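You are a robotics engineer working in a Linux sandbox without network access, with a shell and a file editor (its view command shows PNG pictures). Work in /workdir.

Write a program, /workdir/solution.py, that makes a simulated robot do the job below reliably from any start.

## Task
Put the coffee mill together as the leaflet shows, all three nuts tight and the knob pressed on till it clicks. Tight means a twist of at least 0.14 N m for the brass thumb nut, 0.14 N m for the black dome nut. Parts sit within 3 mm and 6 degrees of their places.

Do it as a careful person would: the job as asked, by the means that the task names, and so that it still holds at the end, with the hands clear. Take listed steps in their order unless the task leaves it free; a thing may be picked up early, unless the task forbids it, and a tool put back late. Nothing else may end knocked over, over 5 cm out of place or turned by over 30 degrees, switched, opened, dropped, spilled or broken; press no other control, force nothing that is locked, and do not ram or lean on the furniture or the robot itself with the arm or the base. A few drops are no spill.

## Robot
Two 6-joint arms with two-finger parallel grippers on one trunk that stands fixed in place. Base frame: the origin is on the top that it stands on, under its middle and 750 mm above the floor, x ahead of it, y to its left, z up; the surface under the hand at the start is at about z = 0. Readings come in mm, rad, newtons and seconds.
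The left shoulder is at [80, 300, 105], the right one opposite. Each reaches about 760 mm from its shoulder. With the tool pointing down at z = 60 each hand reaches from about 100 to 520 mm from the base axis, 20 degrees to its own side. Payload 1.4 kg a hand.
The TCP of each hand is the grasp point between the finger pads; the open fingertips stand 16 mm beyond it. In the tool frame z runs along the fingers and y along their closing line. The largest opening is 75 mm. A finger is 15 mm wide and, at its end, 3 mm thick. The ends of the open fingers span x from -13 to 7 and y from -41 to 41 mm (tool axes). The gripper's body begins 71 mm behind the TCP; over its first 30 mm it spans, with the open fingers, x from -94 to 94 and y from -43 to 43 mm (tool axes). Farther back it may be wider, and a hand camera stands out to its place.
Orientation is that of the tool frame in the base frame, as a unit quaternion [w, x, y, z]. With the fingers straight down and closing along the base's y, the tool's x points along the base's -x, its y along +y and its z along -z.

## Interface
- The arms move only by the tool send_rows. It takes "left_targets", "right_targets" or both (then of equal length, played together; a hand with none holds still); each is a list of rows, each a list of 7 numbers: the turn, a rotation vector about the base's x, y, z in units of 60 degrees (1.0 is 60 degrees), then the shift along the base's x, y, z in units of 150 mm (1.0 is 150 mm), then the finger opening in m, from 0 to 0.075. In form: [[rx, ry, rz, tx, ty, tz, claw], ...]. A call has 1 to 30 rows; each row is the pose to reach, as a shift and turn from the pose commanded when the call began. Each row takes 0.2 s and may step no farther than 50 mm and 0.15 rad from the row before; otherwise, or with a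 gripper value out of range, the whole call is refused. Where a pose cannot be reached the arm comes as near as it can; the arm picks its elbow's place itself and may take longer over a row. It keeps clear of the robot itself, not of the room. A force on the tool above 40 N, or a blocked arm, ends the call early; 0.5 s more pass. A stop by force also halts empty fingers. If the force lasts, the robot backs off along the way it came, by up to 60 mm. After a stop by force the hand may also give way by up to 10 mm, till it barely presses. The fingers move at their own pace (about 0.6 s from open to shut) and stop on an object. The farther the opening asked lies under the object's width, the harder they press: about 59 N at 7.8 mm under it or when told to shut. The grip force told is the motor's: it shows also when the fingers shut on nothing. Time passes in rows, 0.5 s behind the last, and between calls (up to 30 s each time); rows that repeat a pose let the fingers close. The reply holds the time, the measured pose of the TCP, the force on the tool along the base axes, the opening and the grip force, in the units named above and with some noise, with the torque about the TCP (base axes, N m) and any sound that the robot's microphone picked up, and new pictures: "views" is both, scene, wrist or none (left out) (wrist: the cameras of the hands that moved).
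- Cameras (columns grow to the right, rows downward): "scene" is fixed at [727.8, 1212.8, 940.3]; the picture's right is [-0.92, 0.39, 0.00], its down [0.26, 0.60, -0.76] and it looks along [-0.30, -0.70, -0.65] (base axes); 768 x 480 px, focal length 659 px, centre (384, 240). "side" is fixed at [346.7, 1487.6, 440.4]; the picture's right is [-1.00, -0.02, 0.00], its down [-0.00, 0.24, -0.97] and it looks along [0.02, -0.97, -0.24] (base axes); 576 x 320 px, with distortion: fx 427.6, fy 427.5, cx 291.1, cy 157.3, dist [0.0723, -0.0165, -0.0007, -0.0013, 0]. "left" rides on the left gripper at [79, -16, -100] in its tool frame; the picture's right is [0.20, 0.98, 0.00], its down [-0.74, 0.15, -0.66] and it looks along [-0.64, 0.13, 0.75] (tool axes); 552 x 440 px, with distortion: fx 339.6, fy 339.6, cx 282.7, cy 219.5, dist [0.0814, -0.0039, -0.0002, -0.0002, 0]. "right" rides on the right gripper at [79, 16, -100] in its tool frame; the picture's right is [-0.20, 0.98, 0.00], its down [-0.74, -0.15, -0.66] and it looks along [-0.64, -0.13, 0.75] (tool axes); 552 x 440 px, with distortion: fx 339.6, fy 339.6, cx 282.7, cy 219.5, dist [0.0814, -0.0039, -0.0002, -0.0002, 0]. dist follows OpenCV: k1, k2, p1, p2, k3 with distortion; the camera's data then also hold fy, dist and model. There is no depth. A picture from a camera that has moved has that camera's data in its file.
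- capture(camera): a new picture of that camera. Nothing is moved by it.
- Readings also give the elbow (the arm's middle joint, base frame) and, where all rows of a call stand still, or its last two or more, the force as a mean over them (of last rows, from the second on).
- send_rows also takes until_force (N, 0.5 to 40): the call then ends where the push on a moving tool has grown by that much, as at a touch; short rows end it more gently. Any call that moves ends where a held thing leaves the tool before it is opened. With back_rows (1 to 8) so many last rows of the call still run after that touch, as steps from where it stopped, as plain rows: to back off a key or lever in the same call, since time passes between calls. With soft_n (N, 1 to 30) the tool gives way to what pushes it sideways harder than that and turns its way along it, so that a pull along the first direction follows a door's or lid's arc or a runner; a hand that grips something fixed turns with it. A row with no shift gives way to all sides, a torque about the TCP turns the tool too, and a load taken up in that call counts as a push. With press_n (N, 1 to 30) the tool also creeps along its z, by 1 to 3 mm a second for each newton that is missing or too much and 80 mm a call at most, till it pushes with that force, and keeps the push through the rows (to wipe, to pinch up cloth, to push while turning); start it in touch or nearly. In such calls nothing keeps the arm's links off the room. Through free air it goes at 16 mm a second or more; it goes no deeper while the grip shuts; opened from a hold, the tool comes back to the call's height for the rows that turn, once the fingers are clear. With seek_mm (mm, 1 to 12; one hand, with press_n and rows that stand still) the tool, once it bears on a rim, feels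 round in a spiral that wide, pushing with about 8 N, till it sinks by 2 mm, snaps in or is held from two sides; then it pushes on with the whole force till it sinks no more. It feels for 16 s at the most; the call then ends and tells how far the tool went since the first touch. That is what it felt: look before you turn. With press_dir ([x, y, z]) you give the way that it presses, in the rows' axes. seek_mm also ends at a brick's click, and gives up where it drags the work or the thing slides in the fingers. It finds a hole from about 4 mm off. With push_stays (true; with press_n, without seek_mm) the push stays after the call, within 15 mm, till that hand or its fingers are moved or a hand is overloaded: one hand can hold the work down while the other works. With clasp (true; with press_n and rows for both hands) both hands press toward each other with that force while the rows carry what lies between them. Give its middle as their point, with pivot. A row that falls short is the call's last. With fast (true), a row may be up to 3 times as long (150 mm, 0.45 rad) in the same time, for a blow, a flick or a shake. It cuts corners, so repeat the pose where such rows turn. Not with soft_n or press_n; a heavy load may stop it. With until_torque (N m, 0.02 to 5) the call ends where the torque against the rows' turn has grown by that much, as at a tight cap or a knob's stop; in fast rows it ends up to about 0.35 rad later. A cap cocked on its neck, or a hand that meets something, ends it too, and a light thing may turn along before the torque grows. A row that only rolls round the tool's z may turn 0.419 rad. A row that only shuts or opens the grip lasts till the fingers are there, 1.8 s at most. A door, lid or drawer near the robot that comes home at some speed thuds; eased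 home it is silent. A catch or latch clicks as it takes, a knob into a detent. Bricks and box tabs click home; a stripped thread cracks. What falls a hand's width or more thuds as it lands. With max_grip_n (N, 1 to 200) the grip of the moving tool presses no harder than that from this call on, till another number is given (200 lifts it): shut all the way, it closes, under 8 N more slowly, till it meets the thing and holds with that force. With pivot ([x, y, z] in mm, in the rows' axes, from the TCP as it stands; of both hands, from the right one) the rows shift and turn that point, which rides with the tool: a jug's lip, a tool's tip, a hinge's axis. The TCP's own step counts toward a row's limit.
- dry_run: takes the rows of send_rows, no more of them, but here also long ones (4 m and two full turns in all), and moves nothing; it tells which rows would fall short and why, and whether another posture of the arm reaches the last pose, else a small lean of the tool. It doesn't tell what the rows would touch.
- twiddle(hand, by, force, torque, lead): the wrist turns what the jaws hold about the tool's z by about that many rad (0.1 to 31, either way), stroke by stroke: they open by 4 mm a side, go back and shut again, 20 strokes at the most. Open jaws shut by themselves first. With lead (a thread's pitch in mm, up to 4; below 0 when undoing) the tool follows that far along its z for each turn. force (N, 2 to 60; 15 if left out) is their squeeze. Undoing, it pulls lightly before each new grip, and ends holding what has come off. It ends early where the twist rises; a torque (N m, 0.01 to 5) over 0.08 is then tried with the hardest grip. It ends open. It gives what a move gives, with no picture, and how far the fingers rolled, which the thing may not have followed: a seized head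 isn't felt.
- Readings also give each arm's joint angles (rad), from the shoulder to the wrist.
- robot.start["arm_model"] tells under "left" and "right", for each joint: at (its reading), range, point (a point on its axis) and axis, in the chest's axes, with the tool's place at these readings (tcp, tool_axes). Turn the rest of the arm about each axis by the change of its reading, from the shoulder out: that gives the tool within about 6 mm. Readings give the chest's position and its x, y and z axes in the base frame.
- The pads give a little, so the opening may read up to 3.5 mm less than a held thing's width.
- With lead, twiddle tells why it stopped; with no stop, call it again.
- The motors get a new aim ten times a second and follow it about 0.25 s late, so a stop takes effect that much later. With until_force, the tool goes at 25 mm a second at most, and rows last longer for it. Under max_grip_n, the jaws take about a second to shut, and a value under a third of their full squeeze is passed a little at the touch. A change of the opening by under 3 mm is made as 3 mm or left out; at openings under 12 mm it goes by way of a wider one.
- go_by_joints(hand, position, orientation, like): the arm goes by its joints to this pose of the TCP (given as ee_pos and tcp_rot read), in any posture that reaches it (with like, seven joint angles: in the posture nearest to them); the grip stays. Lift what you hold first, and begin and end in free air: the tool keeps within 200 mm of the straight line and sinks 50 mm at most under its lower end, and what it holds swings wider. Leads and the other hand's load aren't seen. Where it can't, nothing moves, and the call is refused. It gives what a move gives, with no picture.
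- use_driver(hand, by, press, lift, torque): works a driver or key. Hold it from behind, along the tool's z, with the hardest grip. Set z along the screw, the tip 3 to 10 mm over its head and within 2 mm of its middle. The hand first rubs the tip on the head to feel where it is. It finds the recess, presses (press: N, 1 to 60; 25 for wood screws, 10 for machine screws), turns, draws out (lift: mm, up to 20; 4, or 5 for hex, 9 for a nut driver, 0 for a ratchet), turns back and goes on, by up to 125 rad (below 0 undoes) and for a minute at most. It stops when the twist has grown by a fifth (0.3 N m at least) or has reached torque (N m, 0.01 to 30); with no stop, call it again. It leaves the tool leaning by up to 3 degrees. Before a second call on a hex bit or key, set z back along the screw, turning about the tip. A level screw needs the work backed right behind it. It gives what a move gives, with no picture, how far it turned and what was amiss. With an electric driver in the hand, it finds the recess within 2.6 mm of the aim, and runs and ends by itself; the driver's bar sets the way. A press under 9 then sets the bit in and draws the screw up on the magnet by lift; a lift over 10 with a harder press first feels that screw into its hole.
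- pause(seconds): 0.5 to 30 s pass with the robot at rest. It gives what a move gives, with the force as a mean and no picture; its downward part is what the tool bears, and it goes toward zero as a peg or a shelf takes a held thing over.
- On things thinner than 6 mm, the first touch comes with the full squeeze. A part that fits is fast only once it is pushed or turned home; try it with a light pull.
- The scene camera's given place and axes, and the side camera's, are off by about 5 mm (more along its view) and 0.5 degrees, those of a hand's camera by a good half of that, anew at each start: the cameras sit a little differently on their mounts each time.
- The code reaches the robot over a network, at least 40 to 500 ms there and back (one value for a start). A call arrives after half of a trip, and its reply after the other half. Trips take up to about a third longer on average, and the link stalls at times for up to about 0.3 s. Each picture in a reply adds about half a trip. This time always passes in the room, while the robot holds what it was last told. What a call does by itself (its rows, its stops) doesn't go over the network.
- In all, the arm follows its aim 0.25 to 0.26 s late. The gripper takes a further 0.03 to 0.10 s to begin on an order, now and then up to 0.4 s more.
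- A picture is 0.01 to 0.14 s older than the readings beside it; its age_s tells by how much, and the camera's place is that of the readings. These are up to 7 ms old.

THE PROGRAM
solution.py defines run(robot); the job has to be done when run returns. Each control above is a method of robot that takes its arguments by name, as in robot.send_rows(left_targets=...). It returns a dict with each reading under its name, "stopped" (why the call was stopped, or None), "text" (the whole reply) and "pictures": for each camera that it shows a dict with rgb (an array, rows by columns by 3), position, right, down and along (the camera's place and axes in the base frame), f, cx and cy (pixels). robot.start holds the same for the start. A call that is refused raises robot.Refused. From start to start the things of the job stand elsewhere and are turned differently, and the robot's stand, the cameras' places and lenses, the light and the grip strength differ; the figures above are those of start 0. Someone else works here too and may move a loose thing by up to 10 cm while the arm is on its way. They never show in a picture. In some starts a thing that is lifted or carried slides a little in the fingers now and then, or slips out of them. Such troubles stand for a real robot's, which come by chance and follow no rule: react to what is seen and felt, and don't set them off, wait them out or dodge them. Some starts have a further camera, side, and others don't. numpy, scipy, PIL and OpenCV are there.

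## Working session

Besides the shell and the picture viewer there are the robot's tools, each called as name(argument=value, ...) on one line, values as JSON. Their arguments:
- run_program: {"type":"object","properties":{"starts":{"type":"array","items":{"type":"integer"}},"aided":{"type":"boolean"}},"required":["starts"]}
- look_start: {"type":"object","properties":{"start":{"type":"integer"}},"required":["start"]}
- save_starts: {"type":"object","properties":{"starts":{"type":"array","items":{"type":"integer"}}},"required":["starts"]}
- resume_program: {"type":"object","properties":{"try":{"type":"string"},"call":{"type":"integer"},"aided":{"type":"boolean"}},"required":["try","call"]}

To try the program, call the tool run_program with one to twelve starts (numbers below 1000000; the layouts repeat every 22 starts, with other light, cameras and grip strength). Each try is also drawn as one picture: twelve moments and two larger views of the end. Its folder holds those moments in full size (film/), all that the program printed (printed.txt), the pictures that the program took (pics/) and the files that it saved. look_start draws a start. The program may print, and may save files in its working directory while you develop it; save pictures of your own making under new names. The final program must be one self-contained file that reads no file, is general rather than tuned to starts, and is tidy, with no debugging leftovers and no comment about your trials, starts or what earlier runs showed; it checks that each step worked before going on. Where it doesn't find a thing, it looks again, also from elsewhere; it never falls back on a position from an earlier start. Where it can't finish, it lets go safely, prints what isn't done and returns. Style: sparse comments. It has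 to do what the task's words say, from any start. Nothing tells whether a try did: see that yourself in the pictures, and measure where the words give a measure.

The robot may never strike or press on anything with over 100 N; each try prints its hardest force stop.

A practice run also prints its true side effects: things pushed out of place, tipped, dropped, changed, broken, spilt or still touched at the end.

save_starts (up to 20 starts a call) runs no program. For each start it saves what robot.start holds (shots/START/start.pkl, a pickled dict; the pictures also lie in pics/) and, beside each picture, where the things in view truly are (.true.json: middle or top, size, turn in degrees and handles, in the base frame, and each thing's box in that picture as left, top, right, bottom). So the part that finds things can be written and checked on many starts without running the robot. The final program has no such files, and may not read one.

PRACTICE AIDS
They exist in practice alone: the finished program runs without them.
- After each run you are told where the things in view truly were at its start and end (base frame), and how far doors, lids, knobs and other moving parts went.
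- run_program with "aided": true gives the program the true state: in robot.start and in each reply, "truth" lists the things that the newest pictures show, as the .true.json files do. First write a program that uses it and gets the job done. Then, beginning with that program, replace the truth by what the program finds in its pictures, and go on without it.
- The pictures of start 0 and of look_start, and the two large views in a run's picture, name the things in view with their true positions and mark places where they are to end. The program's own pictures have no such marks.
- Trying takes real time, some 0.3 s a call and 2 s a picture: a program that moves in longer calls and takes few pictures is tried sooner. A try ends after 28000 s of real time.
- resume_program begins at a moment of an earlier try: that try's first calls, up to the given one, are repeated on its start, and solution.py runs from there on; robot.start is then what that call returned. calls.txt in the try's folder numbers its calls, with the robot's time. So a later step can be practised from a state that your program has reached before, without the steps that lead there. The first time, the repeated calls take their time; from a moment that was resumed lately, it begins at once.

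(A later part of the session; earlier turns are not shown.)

```bash
cd /workdir && cat src/75_planning.py
```

```text
# ---------------------------------------------------------------- where parts are held and where they belong

TURNS = np.arange(24) * PI / 12


class Hold:
    """Where an upright part is pinched: fingertips down to `level`, across `width`, first opened by `gap` more.
    With a gap below zero the fingers go into a hollow and spread. A `spare` hold is for carrying only."""

    def __init__(self, level, width, headings=TURNS / DEG, at=(0, 0), gap=20, leans=range(-132, 133, 6), spare=False,
                 frame=np.eye(4)):
        self.level, self.width, self.at, self.spare, self.frame = level, width, at, spare, frame
        self.opening, self.shut = width + gap, 0.0 if gap > 0 else OPEN
        self.tools = [self.tool(heading * DEG, lean * DEG) for heading in headings for lean in leans]

    def tool(self, heading, lean):
        R = hand_turn(heading, lean)
        p = vec(*self.at, 0) - R @ PAD
        p[2] = self.level - min(R[2] @ (x, 0, TIP) for x in (-5.4, 5.9))
        return self.frame @ pose(p, R)


class Seat:
    """Where a part belongs on its parent. Along z of `frame` it is free above `clear`, may catch at the
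    `gates` and comes to rest or is let go at `rest`."""

    def __init__(self, parent, place, gates, clear, play, rest=0.0, lean=46, frame=np.eye(4), spot=(0, 0)):
        self.parent, self.place, self.gates, self.clear, self.play = parent, place, gates, clear, play
        self.rest, self.lean, self.frame, self.spot = rest, lean * DEG, frame, spot
        self.level = frame[2, 2] < 0.5

    def way(self, home):
        poses = [home @ self.frame @ pose((*self.spot, h)) @ inv(self.frame) for h in (self.rest, self.clear + 8)]
        return poses + [lifted(poses[-1], RISE)] * int(self.level)


RISE = 45.0
LYING = pose(R=[(0, 0, -1), (-1, 0, 0), (0, 1, 0)])
ACROSS = [h + d for h in (0, 180) for d in (0, 15, -15, 30, -30)]
HOLDS = {
    "body": [Hold(64, 28, gap=-16, leans=(16, 22, 28))],
    "drawer": [Hold(31, 7.9, (0, 180), (0, -3.95), 12)] + [
        Hold(22, 4.9, (90, 270), (x, 45), spare=True) for x in (-42, 42)],
    "ring": [Hold(13, 41.7)],
    "spindle": [Hold(50, 9.8)],
    "hopper": [Hold(36.5, 18.8, ACROSS, gap=16)] + [
        Hold(36.5, 3.1, (a - 90, a + 90), 38.5 * rz(a * DEG)[:2, 0], 16, range(30, 61, 6), True)
        for a in (25, 40, 55, 125, 140, 155, 205, 220, 235, 305, 320, 335)],
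    "nut": [Hold(4.5, 21.5, gap=16)],
    "lid": [Hold(7, 29.8)],
    "wheel": [Hold(1.5, 39)],
    "crank": [Hold(1, 23.3, (0, 15, -15, 180, 165, 195), gap=16)],
    "dome": [Hold(2.5, 21.4)],
    "knob": [Hold(22, 28.6), Hold(-6, 40, (0, 180), (0, 20), 16, range(-42, 49, 6), True, LYING)],
}
PUSHER = Hold(13, 0, (), (0, -31))
SEATS = {
    "drawer": Seat("body", (0, FRONT, SILL), [107.4], 109, 1.5, 38, 31, frame=pose((0, 107.35, 0)) @ FORWARD, spot=(0, 4.5)),
    "ring": Seat("body", (0, 0, POCKET), [14], 14, 1.0, 3),
    "spindle": Seat("body", (0, 0, POCKET), [8], 30, 0.6),
    "hopper": Seat("body", (0, 0, PLATE), [54.5, 41.9, 33.5, 17, 8], 91, 0.8),
    "nut 1": Seat("body", (STUD, STUD, PLATE + EAR), [12.5], 13, 0.8, 6.3),
    "nut 2": Seat("body", (-STUD, -STUD, PLATE + EAR), [12.5], 13, 0.8, 6.3),
    "lid": Seat("spindle", (0, 0, 60), [45, 32.4, 24], 45, 0.6),
    "wheel": Seat("spindle", (0, 0, 74), [31, 18.4, 10], 31, 0.8),
    "crank": Seat("spindle", (0, 0, 84), [21, 8.4], 21, 0.6),
    "dome": Seat("spindle", (0, 0, 91.4), [13.6], 14, 0.8, 6.7),
    "knob": Seat("crank", (CRANK, 0, 7.4), [15.8], 16, 0.6, 10, 31),
}
FOOT = (-70, -70), (70, 70)
LANE = (-52, -212), (52, -65)


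class Move:
    """An arm, how it holds a thing (G: the tool in the thing's axes) and the pose that the thing is to get."""

    def __init__(self, arm, thing, hold, G, goal):
        self.arm, self.thing, self.hold, self.G, self.goal = arm, thing, hold, G, goal


def filled(P):
    """Points all over the convex figure that the points P span on the table."""
    corners = P[ConvexHull(P[:, :2]).vertices, :2]
    rim = np.vstack([np.linspace(a, b, math.ceil(norm(b - a) / 10), endpoint=False)
                     for a, b in zip(corners, np.roll(corners, -1, 0))])
    rim = rim[np.unique(np.round(rim / 7), axis=0, return_index=True)[1]]
    return np.vstack([rim.mean(0) + (rim[::k] - rim.mean(0)) * s for k, s in ((1, 1), (2, 0.65), (4, 0.3))])


def corners_of(rectangle):
    return np.array([(x, y, 0) for x, _ in rectangle for _, y in rectangle], float)


def gaps(poses, rectangle, P):
    """For each pose, how far the points P stay outside a rectangle in its axes."""
    Q = (P - poses[:, None, :2, 3]) @ poses[:, :2, :2]
    return np.linalg.norm(np.maximum(np.maximum(rectangle[0] - Q, Q - rectangle[1]), 0), axis=2).min(1)


def longest_run(good):
    """Indices of the longest unbroken stretch of a ring of flags, counting down."""
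    n = len(good)
    runs = ([*itertools.takewhile(lambda i: good[i], ((k - j) % n for j in range(n)))] for k in range(n))
    return max(runs, key=len)


class Planner:
    def __init__(self, world):
        self.world, self.site, self.table = world, None, None
        self.holds = {kind: [hold for hold in holds for _ in hold.tools] for kind, holds in HOLDS.items()}
        self.tools = {kind: np.array([G for hold in holds for G in hold.tools]) for kind, holds in HOLDS.items()}
        self.spare = {kind: np.array([hold.spare for hold in holds]) for kind, holds in self.holds.items()}
        self.feet = np.vstack([circle(r, 40, *a.base[:2, 3]) for a in world.arms for r in (100, 60)] + [circle(60, 30)])
        self.swing = Solid([rod(CRANK + 9, -13, 24), rod(CRANK - 6, 7.5, 30, True)], 20, 2)

    def mark_table(self):
        """Take as table only what lies between the things that stand on it."""
        P = [self.outline(t) for t in self.world.things.values() if t.known]
        self.table = ConvexHull(np.vstack(P + [circle(40, 8, *a.base[:2, 3]) for a in self.world.arms] + [circle(40)]))

    def on_table(self, poses, rectangle):
        P = (poses[:, None, :2, :2] @ corners_of(rectangle)[:, :2, None])[..., 0] + poses[:, None, :2, 3]
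        return np.all(P @ self.table.equations[:, :2].T + self.table.equations[:, 2] < 10, (1, 2))

    def outline(self, thing):
        return filled(apply(thing.T, thing.solid.hull))

    def home(self, name, site=None):
        """Where a part will be, with the body at its site and the crank as the leaflet has it."""
        if name == "body":
            return self.site if site is None else site
        return self.home(SEATS[name].parent, site) @ pose(SEATS[name].place)

    def homes(self, thing):
        seat, turns = SEATS[thing.name], thing.solid.turns or 24
        parent = self.world[seat.parent]
        T = parent.T @ pose(seat.place) if parent.done else self.home(thing.name)
        turns = (4 if parent.done else 24) if thing.name == "crank" else turns
        return [T @ flat(0, 0, 2 * PI * k / turns) for k in range(turns)]

    # ------------------------------------------------------------ carrying a part

    def ease(self, arm, thing, ways, seat=None, grips=slice(None)):
        """The cost of each grip (columns) for taking a thing through each list of poses (rows)."""
        T = np.asarray(ways)[:, :, None] @ self.tools[thing.kind][grips]
        lean, spare = np.arccos(np.clip(-T[..., 2, 2], -1, 1)), self.spare[thing.kind][grips]
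        camera = T[..., :3, :] @ (87, 0, -107, 1) - arm.base[:3, 3] * (1, 1, 0)
        fine = (lean < seat.lean) & ~spare if seat else lean < 62 * DEG
        fine &= (np.abs(T[..., 2, 1]) < 0.2) & (T[..., 2, :] @ (-94, 0, -62, 1) > 2) & (camera[..., 2] > 21)
        fine &= np.hypot(camera[..., 0], camera[..., 1]) > 85
        cost = np.full(fine.shape, np.inf)
        cost[fine] = arm.strain(arm.backward(T[fine])) + 0.6 * lean[fine] ** 2
        return cost.max(1) + 0.5 * spare

    def passage(self, arm, thing, way, grip, obstacles):
        """Joint values for a grip along a list of poses, if the open hand has room there; else None."""
        G, opening = self.tools[thing.kind][grip], self.holds[thing.kind][grip].opening
        path = [arm.solve(T @ G, 0.03) for T in [way[0], lifted(way[0], 15), *way[1:]]]
        if any(q is None for q in path) or self.world.room(arm, path, opening, None, obstacles, -2, True) < 0.5:
            return None
        if thing.name != "body" and self.world.room(arm, path[:2], opening, None, [(thing.solid, way[0])], -2, True) < -0.5:
            return None
        return path

    def takes(self, arm, thing, skip=(), most=40):
        """The easiest grips by which an arm can take a thing where it lies: {grip: (cost, joint values)}."""
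        way = [thing.T, lifted(thing.T, self.rise(thing))]
        cost, obstacles = self.ease(arm, thing, [way])[0], self.world.obstacles(skip=[thing, *skip])
        found = {}
        for grip in np.argsort(cost)[:np.isfinite(cost).sum()]:
            path = self.passage(arm, thing, way, grip, obstacles) if len(found) < most else None
            if path:
                found[grip] = cost[grip], path
        return found

    def rise(self, thing):
        """How far a thing has to be lifted to come free."""
        seat = SEATS.get(thing.name)
        if seat and not seat.level and thing.parent is self.world[seat.parent]:
            return max(20.0, seat.clear + 8 - (thing.node.T[2, 3] - seat.place[2]))
        return RISE

    def choose(self, thing, goals, ways, extra, seat=None):
        """The cheapest move that takes a thing through one of the ways."""
        options, obstacles = [], self.world.obstacles(skip=[thing])
        takes = {arm: self.takes(arm, thing, most=150) for arm in self.world.arms}
        for arm, found in takes.items():
            grips = list(found)
            cost = 2 * self.ease(arm, thing, ways, seat, grips) + [found[g][0] for g in grips] + extra[:, None]
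            order = np.argsort(cost, None)[:min(1500, np.isfinite(cost).sum())]
            options += [(cost[k, n], arm, k, grips[n]) for k, n in zip(*np.unravel_index(order, cost.shape))]
        barred = set()
        for _, arm, k, grip in sorted(options, key=lambda o: o[0]):
            G = self.tools[thing.kind][grip]
            key = arm, *np.round((ways[k][0] @ G)[:3].ravel() * 20)
            if key in barred or (arm, grip) in barred:
                continue
            path = self.passage(arm, thing, ways[k], grip, obstacles)
            if path and not arm.allowed(takes[arm][grip][1][::-1]):
                barred.add((arm, grip))
            elif path and arm.allowed(path[::-1]):
                return Move(arm, thing, self.holds[thing.kind][grip], G, goals[k])
            else:
                barred.add(key)
        return None

    def to_seat(self, thing):
        seat, homes = SEATS[thing.name], self.homes(thing)
        extra = np.zeros(len(homes))
        if thing.name == "crank":
            toward = bearing(self.world.right.base[:3, 3] - homes[0][:3, 3])
            extra += [abs(wrap(yaw_of(T) - toward)) < 50 * DEG for T in homes]
        move = self.choose(thing, homes, np.array([seat.way(T) for T in homes]), extra, seat)
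        if move:
            move.goal = inv(self.world[seat.parent].T) @ move.goal
        return move

    def to_spot(self, thing, shun=None):
        """A move to a free spot of the table from which the thing is easier to fit."""
        world, seat = self.world, SEATS[thing.name]
        taken = [self.outline(t) for t in world.things.values() if t.known and t is not thing and not t.done]
        taken += [self.feet, filled(apply(self.site, corners_of(FOOT)))]
        if not world["drawer"].done and thing.name != "drawer":
            taken.append(filled(apply(self.site, corners_of(LANE) * (0.8, 1, 1))))
        if shun:
            taken += [circle(r, 30, *shun.middle[:2]) for r in (40, 80)]
        attitudes = [np.eye(4)] * (thing.name != "spindle")
        if tilt_of(thing.T) > 20 * DEG:
            attitudes.append(shifted(thing.T, thing.middle * (-1, -1, 0)))
        gives = {arm: self.ease(arm, thing, [seat.way(T) for T in self.homes(thing)], seat).min(0)
                 for arm in world.arms}
        goals, extra = [], []
        for attitude in attitudes:
            shape = apply(attitude, thing.solid.hull)[:, :2]
            rectangle = shape.min(0), shape.max(0)
            spots = np.array([flat(x, y, yaw) for x in range(60, 520, 30) for y in range(-210, 720, 30) for yaw in TURNS])
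            spots = spots[self.on_table(spots, rectangle)]
            gap = np.concatenate([gaps(s, rectangle, np.vstack(taken)) for s in np.array_split(spots, 12)])
            cost = (np.maximum(55 - gap, 0) / 30) ** 2 + np.linalg.norm(spots[:, :3, 3] - thing.middle, axis=1) / 1500
            ways = np.stack([spots @ attitude, lifted(spots @ attitude, RISE)], 1)[gap > 12]
            stands = tilt_of(attitude) < 20 * DEG
            promise = np.full(len(ways), np.inf)
            for arm, give in gives.items():
                then = 2 * give
                if not stands and goals:
                    some = np.array(goals[:400])
                    then = np.minimum(then, 3 + self.ease(arm, thing, np.stack([some, lifted(some, RISE)], 1)).min(0))
                grips = np.argsort(then)[:min(150 if stands else 400, np.isfinite(then).sum())]
                if len(grips) and len(ways):
                    promise = np.minimum(promise, (self.ease(arm, thing, ways, grips=grips) + then[grips]).min(1))
            cost = cost[gap > 12] + np.minimum(promise, 15) + 0.3 * world.rng.random(len(ways))
            cost[np.abs(ways[:, 0] - thing.T)[:, :3].reshape(-1, 12) @ np.tile((20, 20, 20, 1), 3) < 60] += 15
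            best = np.argsort(cost)[:1200]
            goals, extra = goals + list(ways[best, 0]), extra + list(cost[best])
        if not goals:
            return None
        ways = np.stack([goals, lifted(goals, RISE)], 1)
        return self.choose(thing, goals, ways, np.array(extra))

    def loose(self):
        return [t for t in self.world.things.values() if t.known and t.name in SEATS and not t.parent]

    def to_clear(self, thing):
        """A move that takes away a neighbour which keeps the hands from a thing."""
        near = [t for t in self.loose() if t is not thing and norm(t.middle - thing.middle) < 240]
        near.sort(key=lambda t: norm(t.middle - thing.middle))
        for skip in [[t] for t in near] + [near[:n] for n in range(2, len(near) + 1)]:
            if any(self.takes(arm, thing, skip, 1) for arm in self.world.arms):
                for other in skip:
                    move = self.to_spot(other, thing)
                    if move:
                        return move
        return None

    def pushing(self, drawer, only=None):
        """An arm and its tool poses (above, before the knob, with the drawer shut) to push the drawer in."""
        world, options = self.world, []
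        home, obstacles = world["body"].T @ pose(SEATS["drawer"].place), world.obstacles(skip=[drawer])
        before = home @ pose((0, min(0, (inv(home) @ drawer.T)[1, 3]) - 12, 0))
        for arm, heading, lean in itertools.product([only] if only else world.arms, (0, PI), range(-24, 37, 6)):
            G = turned(PUSHER.tool(heading, lean * DEG), vec(10 * DEG, 0, 0), vec(0, -31, 13))
            poses = [lifted(before @ G, RISE), before @ G, home @ G]
            path = [arm.solve(T, 0.05) for T in poses]
            if all(q is not None for q in path) and world.room(arm, path, 0, None, obstacles, alone=True) > 2:
                options.append((max(arm.strain(q) for q in path) + (lean * DEG) ** 2, arm, poses))
        if not options:
            raise Stuck("the drawer cannot be pushed in")
        return min(options, key=lambda o: o[0])[1:]

    # ------------------------------------------------------------ turning a nut

    def mill(self, site, names=("body", "drawer", "spindle", "hopper")):
        """What stands in the way of the hands once the mill is built up at a site."""
        world = self.world
        return ([(world[n].solid, self.home(n, site)) for n in names] +
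                [(world[n].solid, world[n].T) for n in ("easel", "block") if world[n].known])

    def circles(self, arm, thing, axis, obstacles):
        """For some leans: the grip, and joint values at every turn about a nut where the open hand has room."""
        hold = HOLDS[thing.kind][0]
        for lean in (8, 16, 24, 32, 40):
            G, ring = lifted(hold.tool(0, lean * DEG), 2.5 * (thing.kind == "dome")), []
            for turn in np.arange(48) * PI / 24:
                q = arm.solve(axis @ flat(0, 0, turn) @ G, 0.05)
                free = q is not None and self.world.room(arm, [q], hold.width + 12, None, obstacles, alone=True) > 2
                ring.append(q if free else None)
            yield G, ring

    def posts(self, arm, axis, obstacles, crank):
        """Tool poses (outside, inside the crank's circle) in which shut fingers bar the crank's way."""
        toward = bearing(arm.base[:3, 3] - axis[:3, 3])
        for side, lean in itertools.product(np.arange(-60, 61, 15) * DEG, (50 * DEG, 65 * DEG, 80 * DEG)):
            out, R = rz(toward + side)[:, 0], hand_turn(toward + side + PI, lean)
            poses = [pose(axis[:3, 3] + out * r - 24 * UP - R @ (5.9, 0, TIP), R) for r in (115, 70)]
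            path = [arm.solve(T, 0.05) for T in poses]
            if crank is not None and abs(wrap(toward + side - crank)) < 25 * DEG or any(q is None for q in path):
                continue
            if self.world.room(arm, path, 0, None, obstacles, alone=True) > 8:
                yield poses, outer_balls(arm, path[1], 0), float(arm.strain(path[1]))

    def turning(self, thing, site, obstacles, crank=None):
        """How to turn a nut: (worth, arm, grip, stroke as (from, to), the other hand's post), or None."""
        axis, options = self.home(thing.name, site), []
        for arm in self.world.arms:
            if options and max(o[0] for o in options) > 90 * DEG:
                break
            posts, extra = [(None, None, 0)], []
            if thing.name == "dome":
                posts = list(self.posts(self.world.other(arm), axis, obstacles, crank))
                extra = [(self.swing, self.home("crank", site))]
            for G, ring in self.circles(arm, thing, axis, obstacles + extra) if posts else ():
                hands = [q is not None and outer_balls(arm, q, 35) for q in ring]
                for post, shape, strain in posts:
                    run = longest_run([h is not False and (post is None or apart(h, shape) > 16) for h in hands])
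                    span = (len(run) - 1) * PI / 24
                    if span > 45 * DEG:
                        worth = min(span, 170 * DEG) + 0.8 * (-G[2, 2] - 1) - 0.2 * strain
                        options.append((worth, arm, G, (run[0] * PI / 24, run[0] * PI / 24 - span), post))
        return max(options, key=lambda o: o[0], default=None)

    # ------------------------------------------------------------ the body's site

    def level_way(self, arm, body, G, goal, obstacles):
        """Joint values that lift the body, carry it upright to a pose and hold it above that."""
        def polar(T):
            d = T[:3, 3] - arm.base[:3, 3]
            return vec(bearing(d), math.hypot(d[0], d[1]), wrap(yaw_of(T @ G @ pose(R=DOWN)) - bearing(d)))

        start, end, load = polar(body.T), polar(goal), (body, inv(G))
        n = 2 + int(np.abs((end - start) * (300, 1, 100)).max() / 15)
        for bulge, rise in itertools.product((0, 50, -50, 100, 160), (60, 75, 45, 90, 32)):
            path = []
            for t in np.linspace(0, 1, n):
                swing, far, turn = start + (end - start) * t + (0, bulge * math.sin(PI * t), 0)
                T = flat(*(arm.base[:2, 3] + far * rz(swing)[:2, 0]), swing + turn - yaw_of(G @ pose(R=DOWN)), rise)
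                path.append(arm.solve(T @ G, 0.03))
            if all(q is not None for q in path) and self.world.room(arm, path, 15, load, obstacles, alone=True) > 14:
                return path
        return None

    def to_site(self, site, skip=()):
        """A move of the body to a site, with its way; or None."""
        body = self.world["body"]
        obstacles = self.world.obstacles(skip=[body, *skip])
        for arm in self.world.arms:
            for grip in self.takes(arm, body, skip):
                G = self.tools["body"][grip]
                if self.passage(arm, body, [site, lifted(site, RISE)], grip, obstacles):
                    move = Move(arm, body, HOLDS["body"][0], G, site)
                    move.path = self.level_way(arm, body, G, site, obstacles)
                    if move.path:
                        return move
        return None

    def in_the_way(self, sites, moved):
        """For each loose part, at which of the sites it would have to be cleared away, and how near it is."""
        for thing in self.loose():
            foot, lane = (gaps(sites, rectangle, self.outline(thing)) for rectangle in (FOOT, LANE))
            yield thing, moved & (foot < 22) | (lane < 10) & (thing.name != "drawer"), foot

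    def workable(self, site):
        """Whether the steps that need most room can be done at a site."""
        world, obstacles = self.world, self.mill(site, ["body"])
        drawer, seat = world["drawer"], SEATS["drawer"]
        way = seat.way(self.home("drawer", site))
        if not any(self.passage(arm, drawer, way, grip, obstacles) for arm in world.arms
                   for grip in np.flatnonzero(np.isfinite(self.ease(arm, drawer, [way], seat)[0]))):
            return False
        plans = (self.turning(world[name], site, self.mill(site)) for name in ("dome", "nut 1", "nut 2"))
        return all(plan and plan[0] > 65 * DEG for plan in plans)

    def choose_site(self):
        """Choose where the mill is built: both arms reach it there and the drawer has room to go in."""
        world, body, left = self.world, self.world["body"], self.world.left
        sites = np.array([flat(*body.T[:2, 3], yaw_of(body.T))] + [
            flat(*(left.base[:2, 3] + far * rz(swing * DEG)[:2, 0]), yaw)
            for far in range(240, 390, 20) for swing in range(-78, 19, 4) for yaw in TURNS])
        moved = np.arange(len(sites)) > 0
        cost = moved * 3 + np.linalg.norm(sites[:, :3, 3] - body.T[:3, 3], axis=1) / 400
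        cost += (np.maximum(np.linalg.norm(sites[:, :3, 3] - world.right.base[:3, 3], axis=1) - 600, 0) / 90) ** 2
        cost += (np.maximum(275 - np.linalg.norm(sites[:, :2, 3] - left.base[:2, 3], axis=1), 0) / 35) ** 2
        fixed = np.vstack([self.feet] + [self.outline(world[n]) for n in ("easel", "block") if world[n].known])
        cost[(gaps(sites, LANE, fixed) < 10) | moved & ((gaps(sites, FOOT, fixed) < 22) | ~self.on_table(sites, FOOT))] = np.inf
        for thing, blocks, gap in self.in_the_way(sites, moved):
            cost += np.where(blocks, 2 + (thing.solid.radius > 60), np.maximum(45 - gap, 0) / 45)
        sites, moved, cost = (a[np.isfinite(cost)] for a in (sites, moved, cost))
        for name, weight in (("drawer", 0.7), ("hopper", 0.3), ("knob", 0.7)):
            seat, thing = SEATS[name], world[name]
            ways = sites[:, None] @ np.array(seat.way(self.home(name, np.eye(4))))
            relays = [1.5 * np.isinf(self.ease(arm, thing, [[thing.T]])) * (name == "drawer") for arm in world.arms]
            cost += np.min([weight * self.ease(arm, thing, ways, seat) + relay + (arm is not left)
                            for arm, relay in zip(world.arms, relays)], (0, 2))
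        lifts = [self.ease(arm, body, np.stack([sites, lifted(sites, RISE)], 1)) +
                 self.ease(arm, body, [[body.T, lifted(body.T, 32)]]) for arm in world.arms]
        cost += np.where(moved, 0.3 * np.min(lifts, (0, 2)), 0)
        for _ in range(40):
            k = np.argmin(cost)
            if not np.isfinite(cost[k]):
                break
            blockers = [thing for thing, blocks, _ in self.in_the_way(sites[[k]], moved[[k]]) if blocks[0]]
            alike = (np.linalg.norm(sites[:, :3, 3] - sites[k, :3, 3], axis=1) < 30) & (sites[:, :3, 0] @ sites[k, :3, 0] > 0.9)
            if (not moved[k] or self.to_site(sites[k], blockers)) and self.workable(sites[k]):
                self.site = sites[k]
                return bool(moved[k])
            cost[alike] += 1.5
            cost[k] = np.inf
        raise Stuck("there is no room to build the mill")
```

```bash
cd /workdir && cat src/80_handling.py src/90_job.py
```

```text
# ---------------------------------------------------------------- fitting a held part

SPOTS = np.array([(x, y) for x in np.arange(-4, 4.1, 0.25) for y in np.arange(-4, 4.1, 0.25)])


class Fitting:
    """A held part on its way to its seat. Heights and offsets count from the seat, in its frame."""

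    def __init__(self, world, move):
        self.world, self.arm, self.thing, self.goal = world, move.arm, move.thing, move.goal
        self.seat = SEATS[self.thing.name]
        self.parent, self.depth = world[self.seat.parent], 9.0 if self.seat.level else 4.5
        self.spot, self.turn, self.doubt, self.drift = vec(*self.seat.spot), 0.0, 1.0, np.zeros(2)

    def offset(self):
        return twist(self.parent.T @ self.goal @ self.seat.frame, self.thing.T @ self.seat.frame)

    def tool_at(self, height, spot=None):
        place = flat(*(self.spot if spot is None else spot), self.turn, height)
        return self.parent.T @ self.goal @ self.seat.frame @ place @ inv(self.thing.node.T @ self.seat.frame)

    def joints(self, height, spot=None, rise=0.0):
        q = self.arm.solve(lifted(self.tool_at(height, spot), rise), 0.005)
        if q is None:
            raise Stuck(f"the {self.thing.name} cannot be brought to its place")
        return q

    def touched(self, height):
        U = (self.parent.tool() @ (self.goal @ self.seat.frame)).inverse() @ self.thing.tool() @ self.seat.frame
        self.world.belief.tell(U, pose(U.T[:3, 3] * (1, 1, 0) + height * UP, U.T[:3, :3]), (FREE, FREE, 0.5), FREE)

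    def sink(self, height):
        """Aim the part at a height. Gives the height that it comes to."""
        now = self.offset()[2]
        self.arm.follow([self.joints(h) for h in np.linspace(now, height, 2 + int(abs(now - height) / 5))[1:]], 6)
        return self.offset()[2]

    def peck(self, gate):
        """Try the likeliest spots on a rim in turn till the part sinks."""
        centre, play = vec(*self.seat.spot), self.seat.play
        spots = SPOTS * (1, 0.3 if self.seat.level else 1) + centre
        chance = np.exp(-0.5 * np.sum(SPOTS ** 2, 1) / self.doubt ** 2)
        near = cdist(spots, spots) < play + 0.3
        for _ in range(7):
            chance *= 1 - 0.85 * np.exp(-(np.linalg.norm(spots - self.offset()[:2], axis=1) / play) ** 4)
            spot = spots[np.argmax(near @ chance)]
            path = [self.joints(gate + h * self.depth, spot - self.drift) for h in (0.55, 0.55, -0.2, -1)]
            self.arm.follow([self.joints(gate + 0.55 * self.depth, self.offset()[:2])] + path)
            offset = self.offset()
            self.drift += 0.4 * (offset[:2] - spot)
            if offset[2] < gate - 0.4 * self.depth:
                self.spot = offset[:2]
                return True
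        return False

    def pass_gate(self, gate):
        arm, above = self.arm, gate + 0.7 * self.depth
        if self.offset()[2] > above + 2:
            arm.line(self.tool_at(above), 10)
            self.world.watch(arm, self.parent)
        if self.offset()[2] > gate + 1:
            arm.settle(self.tool_at(min(above, self.offset()[2])), 0.6, (self.thing.node.T @ self.seat.frame)[:3, 3],
                       counts=(1, 1, 1 if self.seat.level else 0.2))
        square = self.thing.name == "crank" and gate == self.seat.gates[-1]
        for self.turn in np.array((0, 0, 25, -25, 45) if square else (0, 0, 1, -1, 0)) * DEG + self.turn:
            if self.sink(gate - self.depth) < gate - 0.45 * self.depth:
                return True
            self.world.watch(arm, self.parent)
            if self.offset()[2] < gate - 0.7 * self.depth:
                return True
            if abs(self.offset()[2] - gate) < 3:
                self.touched(gate)
            if self.peck(gate):
                return True
            self.doubt *= 1.35
            arm.follow([self.joints(above, self.offset()[:2])])
            self.world.watch(arm, self.parent)
        return False

    def lower(self):
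        """Bring the part in as far as it goes by itself."""
        seat, arm = self.seat, self.arm
        self.world.travel(arm, self.joints(seat.clear + 8, rise=RISE * seat.level))
        self.world.watch(arm, self.parent, True)
        if seat.level:
            arm.line(self.tool_at(seat.clear + 10))
            self.world.watch(arm, self.parent)
        for gate in seat.gates:
            if not self.pass_gate(gate):
                return False
        if seat.level:
            self.sink(seat.rest)
            arm.line(self.tool_at(seat.rest, (0, -1)), 6)
            return self.offset()[2] < seat.rest + 12
        return any(self.sink(seat.rest - k * self.depth) < seat.rest + 2 for k in (0.9, 2))

    def withdraw(self):
        self.sink(self.seat.clear + 8)

    def press(self):
        """Push straight down, harder step by step, till the part clicks home."""
        arm, point, trim = self.arm, self.thing.node.T[:3, 3], np.zeros(6)
        arm.heard, self.spot = "", self.offset()[:2]
        for force in (4, 8, 12, 16, 20, 24, 28, 32, 36):
            q = self.joints(self.offset()[2])
            trim += 0.6 * (q - arm.q)
            arm.play([q + trim + arm.yielded(q, -force * UP, point)], 10)
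            if "click" in arm.heard:
                break
        arm.play([arm.q], 12)
        return "click" in arm.heard


# ---------------------------------------------------------------- turning a nut

class Turning:
    """Strokes of a hand about a nut's axis. Turns count anticlockwise; a tightening stroke goes from hi to lo."""

    def __init__(self, world, thing, arm, G, stroke):
        self.world, self.thing, self.arm, self.G, (self.hi, self.lo) = world, thing, arm, G, stroke
        self.opening, self.at = HOLDS[thing.kind][0].width + 12, self.hi
        self.place = np.add(SEATS[thing.name].place, UP * POCKET * (thing.name == "dome"))

    def tool_at(self, turn, height=0.0):
        return self.world["body"].T @ pose(self.place + height * UP, rz(turn)) @ self.G

    def arc(self, start, end, height=0.0):
        turns = np.linspace(start, end, 1 + math.ceil(abs(end - start) / 0.25))[1:]
        path = [self.arm.solve(self.tool_at(turn, height), 0.005) for turn in turns]
        if any(q is None for q in path):
            raise Stuck(f"the {self.thing.name} cannot be turned")
        return path

    def enter(self):
        arm, world = self.arm, self.world
        arm.jaws(self.opening)
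        for height, self.at in itertools.product((34, 26, 20), np.linspace(self.hi, self.lo, 6)):
            q = arm.solve(self.tool_at(self.at, height), 0.02)
            if q is not None and world.room(arm, [q], self.opening) > 2:
                break
        world.travel(arm, q, False)
        world.watch(arm, self.thing, True)
        arm.line(self.tool_at(self.at))
        world.watch(arm, self.thing)

    def stroke(self, start, end, force, unwind=0.0):
        """Go to `start` with open fingers and turn to `end` with this grip. Gives the torque about the axis."""
        back = self.arc(self.at, start) or [self.arm.aim]
        turn = self.arc(start, end, -1.0)
        rows = [self.arm.aim] + back + back[-1:] * 2 + turn + turn[-1:]
        openings = [self.opening] * (len(back) + 2) + [0 if force else self.opening] * (len(turn) + 2)
        for k in range(0, len(rows), 30):
            if not self.arm.send(rows[k:k + 30], openings[k:k + 30], fast=True, max_grip_n=force or 30):
                raise Stuck(f"the hand was stopped at the {self.thing.name}")
        self.at = end
        return self.arm.torque[2]

    def tighten(self):
        """Turn till the nut slips in a grip that is firm enough to leave it tight."""
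        idle, tight = self.stroke(self.hi, self.lo, 0), 0
        self.world.watch(self.arm, self.thing)
        for n in range(math.ceil(11 * 2 * PI / (self.hi - self.lo))):
            late = n * (self.hi - self.lo) > 9 * 2 * PI
            tight += self.stroke(self.hi, self.lo, 40 if late else 27) - idle > 0.19
            if tight == 2:
                return True
        return False

    def turn_back(self, angle):
        self.arm.follow(self.arc(self.at, self.at + angle))
        self.at += angle

    def turn_by(self, angle):
        for part in np.diff(np.linspace(0, angle, 1 + math.ceil(abs(angle) / (self.hi - self.lo)))):
            start = min(max(self.at, self.lo - min(part, 0)), self.hi - max(part, 0))
            self.stroke(start, start + part, 27)
        self.arm.jaws(self.opening)

    def leave(self):
        self.arm.jaws(self.opening)
        self.world.rise(self.arm, 32)


# ---------------------------------------------------------------- the job

WEIGHT = 13.0


class Job:
    def __init__(self, robot):
        self.world = World(robot)
        self.planner, self.finder = Planner(self.world), Finder(self.world)

    # ------------------------------------------------------------ taking and putting down

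    def take(self, move):
        """Take a thing as planned. False if it isn't where it was thought to be, or didn't come along."""
        world, arm, thing, hold, G = self.world, move.arm, move.thing, move.hold, move.G
        was, rise = thing.T, self.planner.rise(thing)
        arm.jaws(hold.opening + 4 * (hold.shut == 0))
        world.travel(arm, arm.solve(lifted(was @ G, rise), 0))
        if not world.check(arm, thing) or norm(thing.middle - apply(was, thing.solid.middle)) > 15:
            return False
        path = [arm.solve(lifted(thing.T @ G, h), 0.005) for h in (15, 0)]
        if any(q is None for q in path) or world.room(arm, path, hold.opening, None, world.obstacles(skip=[thing]), -2) < -2:
            return False
        arm.opening = hold.opening
        arm.line(lifted(thing.T @ G, min(rise, 22)))
        world.look(arm, thing)
        arm.line(lifted(thing.T @ G, 1), 6)
        world.look(arm, thing)
        arm.settle(thing.T @ G, 0.8)
        arm.jaws(hold.shut)
        if abs(arm.width + 1.5 * (1 if hold.shut == 0 else -1) - hold.width) > 4:
            arm.jaws(hold.opening)
            world.rise(arm, rise)
            return False
        world.attach(arm, thing, apply(G, PAD))
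        start = arm.T
        if thing.name == "body":
            arm.load = WEIGHT
        if not arm.line(lifted(start, rise), 8):
            raise Stuck(f"the {thing.name} is held fast")
        world.watch(arm)
        return True

    def put(self, move):
        """Set the held thing down on the table at the move's goal."""
        world, arm, thing = self.world, move.arm, move.thing

        def tool(height):
            return lifted(move.goal @ inv(thing.node.T), height)

        if thing.name != "body":
            world.travel(arm, arm.solve(tool(RISE), 0))
        world.look(arm, *world.near(move.goal[:3, 3]))
        arm.line(tool(8), 10)
        for depth in (3, 8):
            arm.line(tool(-depth), 5)
            if thing.T[2, 3] - move.goal[2, 3] > 1.5 - depth:
                break
        self.let_go(arm, move.hold.opening, None)
        world.rise(arm, RISE)
        world.check(arm, thing)

    def let_go(self, arm, opening, parent):
        thing, arm.held, arm.load = arm.held, None, 0.0
        arm.follow([arm.q], 8)
        if parent:
            thing.hang(parent, spread(1.0, 2.0))
        else:
            thing.lay(thing.T, 2)
        arm.jaws(opening)

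    def shift(self, move):
        if self.take(move):
            self.put(move)

    def fetch(self, thing):
        """Get a part into a hand that can fit it; it may have to be brought nearer, turned or freed first."""
        for _ in range(10):
            self.finder.find_lost()
            move = self.planner.to_seat(thing)
            if move and self.take(move):
                return move
            if not move:
                self.rearrange(thing)
        raise Stuck(f"the {thing.name} could not be taken")

    def rearrange(self, thing):
        move = self.planner.to_spot(thing) or self.planner.to_clear(thing)
        if move:
            self.shift(move)
        else:
            self.drag(thing)

    def drag(self, thing):
        raise Stuck(f"the {thing.name} is out of reach")

    # ------------------------------------------------------------ the steps

    def place_body(self):
        planner, body = self.planner, self.world["body"]
        moved = np.array([planner.choose_site()])
        for _ in range(10):
            self.finder.find_lost()
            blockers = [thing for thing, blocks, _ in planner.in_the_way(planner.site[None], moved) if blocks[0]]
            if blockers:
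                self.rearrange(blockers[0])
                continue
            if moved[0]:
                move = planner.to_site(planner.site)
                if not move:
                    break
                if not self.take(move):
                    continue
                move.arm.follow(move.path, 16)
                self.put(move)
                if not body.known or norm(twist(planner.site, body.T) * (1, 1, 1, 150, 150, 150)) > 30:
                    break
            planner.site, body.done = body.T, True
            return
        raise Stuck("the body could not be set in a good place")

    def insert(self, thing):
        """Fetch a part and bring it into its seat; it is still held."""
        move = self.fetch(thing)
        fitting = Fitting(self.world, move)
        if not fitting.lower():
            fitting.withdraw()
            raise Stuck(f"the {thing.name} does not go in")
        return move, fitting

    def release(self, move, fitting, height):
        """Let go of a part, which then comes to rest at this height in its seat."""
        thing, seat = move.thing, fitting.seat
        place = move.goal @ seat.frame @ flat(0, 0, fitting.turn, height) @ inv(seat.frame)
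        self.let_go(move.arm, move.hold.opening, fitting.parent)
        thing.put(place, spread((0.6, 0.6, 0.4), (0.5, 0.5, 2)), fitting.parent, LOOSE.get(thing.name, spread(1.0, 2.0)))
        self.world.rise(move.arm, 28)
        self.world.watch(move.arm, fitting.parent)

    def seated(self, arm, thing, height=0.0, tilt=4 * DEG):
        """Whether the camera shows a part in its seat."""
        seat = SEATS[thing.name]
        for _ in range(2):
            if self.world.check(arm, thing):
                T = thing.node.T
                miss = seat.frame[:3, :3].T @ (T[:3, 3] - seat.place)
                return abs(miss[2] - height) < 2.4 and norm(miss[:2]) < 2.8 and tilt_of(T) < tilt
        return False

    def fit(self, thing):
        move, fitting = self.insert(thing)
        self.release(move, fitting, 0.0)
        thing.done = self.seated(move.arm, thing, *((2.0, 15 * DEG) if thing.name == "crank" else ()))

    def fit_drawer(self, drawer):
        world, seat = self.world, SEATS["drawer"]
        if drawer.parent is None:
            move, fitting = self.insert(drawer)
            self.release(move, fitting, fitting.offset()[2])
        for beyond in (12, 30, 55):
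            arm, poses = self.planner.pushing(drawer)
            arm.jaws(0)
            world.travel(arm, arm.solve(poses[0], 0))
            world.check(arm, drawer)
            arm, poses = self.planner.pushing(drawer, arm)
            arm.line(poses[1])
            arm.line(poses[2], 8)
            arm.play([arm.q + arm.yielded(arm.q, world["body"].T[:3, 1] * beyond / 3, (0, 0, 8))], 8)
            gap = (arm.T[:3, 3] - poses[2][:3, 3]) @ -world["body"].T[:3, 1]
            drawer.put(pose(np.add(seat.place, (0, -max(gap, 0), 0))), spread((1, 3, 0.3), 1), world["body"], spread(2, 2))
            arm.line(shifted(poses[2], world["body"].T[:3, 1] * -(max(gap, 0) + 10)), 10)
            world.rise(arm, RISE)
            world.watch(arm, world["body"])
            if self.seated(arm, drawer):
                drawer.done = True
                return

    def fit_nut(self, nut):
        world, seat = self.world, SEATS[nut.name]
        if nut.parent is None:
            move, fitting = self.insert(nut)
            self.release(move, fitting, seat.rest)
        dome = nut.name == "dome"
        obstacles = world.obstacles(skip=[nut, world["crank"]] if dome else [nut])
        plan = self.planner.turning(nut, world["body"].T, obstacles, yaw_of(world["crank"].T) if dome else None)
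        if not plan:
            raise Stuck(f"there is no room to turn the {nut.name}")
        _, arm, G, stroke, post = plan
        helper, turning = world.other(arm), Turning(world, nut, arm, G, stroke)
        world.park(helper)
        turning.enter()
        if dome:
            helper.jaws(0)
            world.travel(helper, helper.solve(post[0], 0), False)
            world.watch(helper, world["hopper"])
            helper.line(post[1])
        tight = turning.tighten()
        nut.put(pose(seat.place), spread((0.4, 0.4, 0.3), 0.5), nut.parent, spread((1, 1, 4), 2))
        if dome:
            turning.turn_back(30 * DEG)
            arm.jaws(turning.opening)
            world.spin(yaw_of(flat(0, 0, bearing(post[1][:3, 3] - nut.middle) + 25 * DEG)))
            helper.line(post[0])
            world.check(helper, world["crank"])
            world.park(helper)
            for _ in range(3):
                turn = wrap(yaw_of(world["body"].T) - yaw_of(world["crank"].T))
                if not tight or abs(turn) < 4 * DEG:
                    break
                turning.turn_by(turn)
                world.spin(yaw_of(world["crank"].T) + turn)
                world.look(arm, world["crank"])
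        turning.leave()
        nut.done = self.seated(arm, nut) and tight

    def fit_knob(self, knob):
        move, fitting = self.insert(knob)
        clicked = fitting.press()
        self.release(move, fitting, 0.0)
        knob.done = self.seated(move.arm, knob) and clicked

    def recover(self):
        raise

    def run(self):
        world = self.world
        steps = {"drawer": self.fit_drawer, "nut": self.fit_nut, "dome": self.fit_nut, "knob": self.fit_knob}
        self.finder.survey()
        self.planner.mark_table()
        self.place_body()
        for name in SEATS:
            thing = world[name]
            steps.get(thing.kind, self.fit)(thing)
            if not thing.done:
                raise Stuck(f"the {name} is not in its place")
        for arm in world.arms:
            world.park(arm)


LOOSE = {"spindle": spread(0.6, (1, 1, 15)), "crank": about((19, 0, 0), spread(0.8, (2, 8, 5)))}


def run(robot):
    Job(robot).run()
```

```bash
cd /workdir && cat dev/H.py dev/F0.py dev/x9.py dev/ed.py dev/build.py
```

```text
# ================= dev harness
import pickle, time, os, builtins, sys
np.set_printoptions(precision=2, suppress=True, linewidth=220)
_log = open('log.txt', 'w')
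def P_(*a): builtins.print(*a, file=_log, flush=True)
TRUE = {'coffee mill body':'body','grounds drawer':'drawer','ring burr':'ring','burr spindle':'spindle','copper hopper':'hopper','hopper lid':'lid','grind wheel':'wheel','steel crank':'crank','brass thumb nut':'nut','black dome nut':'dome','crank knob':'knob','leaflet':'easel','spindle block':'block'}
class Proxy:
    def __init__(s, robot, n=0): s._r=robot; s.start=robot.start; s.Refused=robot.Refused; s.n=n; s.truth=robot.start.get('truth'); s.t0=time.time(); s.last=None
    def __getattr__(s, k):
        f=getattr(s._r,k)
        def g(**kw):
            r=f(**kw); s.n+=1
            if r.get('truth'): s.truth=r['truth']
            if k not in('capture','dry_run'):
                s.last=r; h='right' if 'right_targets' in kw and 'left_targets' not in kw else kw.get('hand','left')
                extra=[l for l in r['text'].split('\n') if not l.startswith(('time_s','left_','right_','chest','left joints','right joints')) and l]
                if VERBOSE or extra or r['stopped']: P_('  #%d %s t%.0f n%d'%(s.n,k[:4],r.get('time_s',0),len(kw.get(h+'_targets',[]))),h[0],r.get(h+'_ee_pos'),'F',r.get(h+'_mean force',r.get(h+'_force')),'T',r.get(h+'_torque'),'w',r.get(h+'_width'),r.get(h+'_grip_force'),r['stopped'] or '',*extra)
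            return r
        return g
VERBOSE=False
def f6(d): return np.asarray(d)*[1,1,1,57.3,57.3,57.3]
def draw_(pic, items, name):
    im=(255*(pic.rgb[:,:,::-1]/255.)**.7).astype('uint8'); im=cv2.resize(im,None,fx=2,fy=2,interpolation=cv2.INTER_CUBIC)
    for uv,c in items:
        for u,v in (uv+.5)*2-.5: cv2.circle(im,(int(round(u)),int(round(v))),0,c,-1)
    if pic.size[0]==552: im=im[::-1,::-1]
    os.makedirs('o',exist_ok=True); cv2.imwrite('o/%s.jpg'%name,im,[1,90])
measure0=World.measure
def measure(self,pic,camera,thing,arm=None,*a,**k):
    if not hasattr(pic,'n'): pic.n=self.robot.n; pic.items=[]
    before=inv(camera().T)@thing.T; W0=thing.node.T; f=measure0(self,pic,camera,thing,arm,*a,**k); T=inv(camera().T)@thing.T
    o=Outline(pic,thing.solid,T,self.screens(camera().T,arm,thing),1500)
    if len(o.P): pic.items.append((o.place(T)[0],(0,0,255) if f else (255,0,255))); draw_(pic,pic.items,'%04d'%pic.n)
    if f: P_('   see#%d'%pic.n,thing.name,'s%.2f p%.2f'%(f.score,f.part),'inn',f6(twist(before,f.T)).round(1),'MOVED' if f.moved else '')
    elif len(o.P): P_('   see#%d'%pic.n,thing.name,'FAILED p%.2f'%(o.shown/o.whole))
    return f
World.measure=measure
def bbox_mid(t): return apply(t.T,t.solid.middle)
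def versus(w,*names):
    for n in names:
        t=w[n]; c=[x for x in w.robot.truth or [] if TRUE.get(x['name'])==n.split()[0]]
        if c:
            x=min(c,key=lambda x:norm(x['centre']-bbox_mid(t))); P_('   truth',n,x['centre'],x['yaw'],x['tilt'],x['foot_top_z'],'est-true',(bbox_mid(t)-x['centre']).round(1),'yaw %.1f tilt %.1f'%(yaw_of(t.T)/DEG,tilt_of(t.T)/DEG))
def true_pose(x,solid):
    R=rz(x['yaw']*DEG)
    if TRUE[x['name']]=='knob' and x['tilt']>45: R=R@rx(KNOB_SIGN*x['tilt']*DEG) if KNOB_AXIS=='x' else R@ry(KNOB_SIGN*x['tilt']*DEG)
    T=pose(x['centre']-R@solid.middle,R)
    if x['tilt']<5 and x['foot_top_z'][0]<1: T[2,3]=0
    return T
KNOB_SIGN=1;KNOB_AXIS='y'
def seed(w,layout):
    sys.path.insert(0,'/workdir/dev'); import layouts; k=1
    for x in layouts.LAY[layout]:
        n=TRUE.get(x['name'])
        if n=='nut': n='nut %d'%k; k+=1
        if n: w[n].put(true_pose(x,w[n].solid),spread((1,1,.1),(.1,.1,1)))
    T=w['spindle'].T; w['block'].put(flat(T[0,3],T[1,3],yaw_of(T)),spread((1,1,.1),(.1,.1,1))); w['spindle'].put(pose((0,0,14)),spread((.4,.4,.1),(.5,.5,3)),w['block'],spread((.4,.4,.1),(.5,.5,3)))
def ck(w,name,job=None):
    S=dict(n=w.robot.n,cov=w.belief.cov,nodes=[(n.T,n.total) for n in w.belief.nodes],fixed=list(w.fixed),
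      things={k:(t.parent and t.parent.name,t.known,t.done,t.slack) for k,t in w.things.items()},
      arms=[(a.q,a.aim,a.bias,a.visited,a.opening,a.held and a.held.name,(a.held_width,a.load)) for a in w.arms])
    pickle.dump(S,open('ck_%s.pkl'%name,'wb'));save_arm(); P_('== CK',name,'call',w.robot.n,'real %.0f'%(time.time()-w.robot.t0))
def restore(robot,path):
    S=pickle.load(open(path,'rb')); r=Proxy(robot,S['n']); st=pickle.load(open(os.path.dirname(path)+'/start.pkl','rb')); pickle.dump(st,open('start.pkl','wb'))
    r.start=st; w=World(r); w.belief.cov=S['cov']
    for n,(T,x) in zip(w.belief.nodes,S['nodes']): n.T,n.total=T,x
    by={**w.things,'left':w.left,'right':w.right,None:None}
    for k,(p,kn,d,sl) in S['things'].items(): t=w[k]; t.parent,t.known,t.done,t.slack=by[p],kn,d,sl
    for a,(q,aim,b,v,o,h,g) in zip(w.arms,S['arms']):
        if 'left_ee_pos' in robot.start: a.read(robot.start)
        else: a.width=max(o,20)
        a.q,a.aim,a.bias,a.visited,a.opening,a.held,(a.held_width,a.load)=q,aim,b,v,o,by[h],g
    return w
def fresh(robot):
    pickle.dump(robot.start,open('start.pkl','wb')); return World(Proxy(robot))

ARM=[]
send0=Arm.send
def send(self,aims,*a,**k):
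    q0,a0=self.q,self.aim;ok=send0(self,aims,*a,**k);ARM.append((self.robot.n,self.name,q0,a0,np.array(aims),self.q,ok,self.held and self.held.name,self.force,k));return ok
Arm.send=send
def save_arm(): pickle.dump(ARM,open('arm.pkl','wb'))
def layout_of(robot):
    sys.path.insert(0,'/workdir/dev'); import layouts
    b=[x for x in robot.start['truth'] if x['name']=='coffee mill body'][0]
    return min(range(22),key=lambda k:min(norm(np.subtract(x['centre'],b['centre'])) for x in layouts.LAY[k] if x['name']==b['name']))
# ---- stub finder (truth) and tracing
def tr(cls,name,show=lambda s,r,*a,**k:''):
    f=getattr(cls,name)
    def g(s,*a,**k):
        r=f(s,*a,**k)
        try: x=show(s,r,*a,**k)
        except Exception as e: x='?'+repr(e)
        if x is not None: P_(' ',name,x)
        return r
    setattr(cls,name,g)
def pol(w,T): d=T[:3,3]-w.left.base[:3,3];return '%d/%d/%d'%(math.hypot(*d[:2]),bearing(d)/DEG,yaw_of(T)/DEG)
def mv(m): return m and '%s %s w%.0f lean%.0f q%s'%(m.thing.name,m.arm.name,m.hold.width,math.acos(-m.G[2,2])/DEG,m.arm.solve(m.thing.T@m.G,0))
tr(Planner,'to_seat',lambda s,r,t:mv(r) or 'none '+t.name)
tr(Planner,'to_spot',lambda s,r,t,*a:r and mv(r)+' to '+pol(s.world,r.goal)+' tilt%d'%(tilt_of(r.goal)/DEG) or 'none '+t.name)
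tr(Planner,'choose_site',lambda s,r:(r,pol(s.world,s.world['body'].T),pol(s.world,s.site)))
tr(Job,'take',lambda s,r,m:(r,m.thing.name,m.arm.width,'call',s.world.robot.n,'t',s.world.robot.last['time_s'],versus(s.world,m.thing.name)))
tr(Job,'put',lambda s,r,m:(m.thing.name,f6(twist(m.goal,m.thing.T)).round(1),versus(s.world,m.thing.name)))
tr(Job,'seated',lambda s,r,a,t,*k:(r,t.name,t.node.T[:3,3]-SEATS[t.name].place,'tilt %.1f'%(tilt_of(t.node.T)/DEG),versus(s.world,t.name)))
tr(Fitting,'sink',lambda s,r,h:'%.1f %s F%s'%(h,f6(s.offset()).round(1),s.arm.force))
tr(Fitting,'peck',lambda s,r,g:(g,r,f6(s.offset()).round(1)))
tr(Fitting,'press',lambda s,r:(r,f6(s.offset()).round(1)))
tr(Turning,'stroke',lambda s,r,a,b,f,*k:'%d>%d f%s tq %.2f w%.1f'%(a/DEG,b/DEG,f,r,s.arm.width))
tr(Turning,'tighten',lambda s,r:(r,s.thing.name,s.arm.name,s.G[2,2]))
if 'Finder' not in globals():
  class Finder:
    def __init__(s,w): s.world=w
    def survey(s):
        w=s.world;seed(w,layout_of(w.robot))
        for a in w.arms:
            w.gauge_camera(a,Picture(w.robot.start['pictures'][a.name]));a.anchor(a.q);a.follow([a.q+vec(0,-.15,-.09,0,0,0),RAISED+a.q*(1,0,0,0,0,0)])
        for n in ('easel',):
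            if not w[n].known: w[n].put(flat(600,400,-PI/2),ON_TABLE)
        w.park(w.right);a=w.left
        for t in (w['body'],w['drawer']):
            q=w.vantage(a,t.middle,unit((t.middle-a.base[:3,3])*(1,1,0))-1.3*UP,260,[t]);w.travel(a,q);w.look(a,*w.near(t.middle),keen=[t])
        s.turn(w['knob'],w['knob'].middle)
    def turn(s,t,m):
        w=s.world;a=w.left if m[1]>-50 else w.right;q=w.vantage(a,m,unit((m-a.base[:3,3])*(1,1,0))-1.3*UP,200,[t])
        if q is None: q=vec(bearing(m-a.base[:3,3])+.8,.15,1.64,1.21,-1,1.85)
        w.travel(a,q);pic=w.snap(a);best=[]
        for tilt in t.solid.tilts:
          for y in TURNS if tilt else [0]:
            T=t.solid.resting(m[0],m[1],y,tilt);t.put(T,t.solid.sliding(T,2,6));U=a.camera().inverse()@t.tool()
            f=locate(pic,t.solid,U.T,w.belief.spread(U),w.screens(a.camera().T,a,t),w.rng)
            if f: best.append((f.score,T))
        sc,T=max(best,key=lambda b:b[0]);t.lay(T,2);w.sight(pic,a,t);P_('knob',sc,bearing(T[:3,2])/DEG,[x['yaw'] for x in w.robot.truth if x['name']=='crank knob'])
    def find_lost(s):
        w=s.world
        for t in w.things.values():
            if t.known: continue
            for a in w.arms: w.park(a)
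            old=w.robot.truth;new=w.robot.capture(camera='scene')['truth']
            c=[x for x in new+old if TRUE.get(x['name'])==t.kind and not any(o.known and o.kind==t.kind and norm(o.middle-x['centre'])<12 for o in w.things.values())]
            P_('LOST',t.name,t.middle,c[:1])
            if not c: raise Stuck('stub cannot find '+t.name)
            if t.name=='knob': s.turn(t,vec(*c[0]['centre']))
            elif t.name=='spindle': w['block'].lay(flat(*c[0]['centre'][:2],c[0]['yaw']*DEG),2);t.known=True
            else: t.lay(true_pose(c[0],t.solid),2)
def ck(w,name,job):
    S=dict(n=w.robot.n,cov=w.belief.cov,nodes=[(n.T,n.total) for n in w.belief.nodes],site=job.planner.site,table=job.planner.table,
      things={k:(t.parent and t.parent.name,t.known,t.done,t.slack) for k,t in w.things.items()},
      arms=[(a.q,a.aim,a.bias,a.visited,a.opening,a.held and a.held.name,(a.held_width,a.load)) for a in w.arms])
    pickle.dump(S,open('ck_%s.pkl'%name.replace(' ',''),'wb'));save_arm(); P_('== CK',name,'call',w.robot.n,'t',w.robot.last['time_s'],'real %.0f'%(time.time()-w.robot.t0))
def make_job(robot,path=None):
    if path:
        w=restore(robot,path);S=pickle.load(open(path,'rb'));job=Job.__new__(Job);job.world=w;job.planner=Planner(w);job.finder=Finder(w);job.planner.site,job.planner.table=S['site'],S['table']
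    else:
        pickle.dump(robot.start,open('start.pkl','wb'));job=Job(Proxy(robot))
    return job
def run(robot):
    import traceback
    job=make_job(robot);w=job.world
    try:
        job.finder.survey();job.planner.mark_table();ck(w,'survey',job);job.place_body();ck(w,'body',job)
        job.fit_drawer(w['drawer']);ck(w,'drawer',job);print('drawer',w['drawer'].done)
    except Stuck as e: P_(traceback.format_exc());print('STUCK',e)
def sub(f,a,b):
    f='/workdir/'+f;s=open(f).read(); assert s.count(a)==1,(f,a,s.count(a)); open(f,'w').write(s.replace(a,b))
def between(f,a,b,new):
    f='/workdir/'+f;s=open(f).read(); i=s.index(a); j=s.index(b,i) if b else len(s); open(f,'w').write(s[:i]+new+s[j:])
import glob,sys
def source(extra=''):
    return ''.join(open(f).read() for f in sorted(glob.glob('/workdir/src/*.py')))+extra
if __name__=='__main__':
    open('/workdir/solution.py','w').write(source(''.join(open(f).read() for f in sys.argv[1:])))
```

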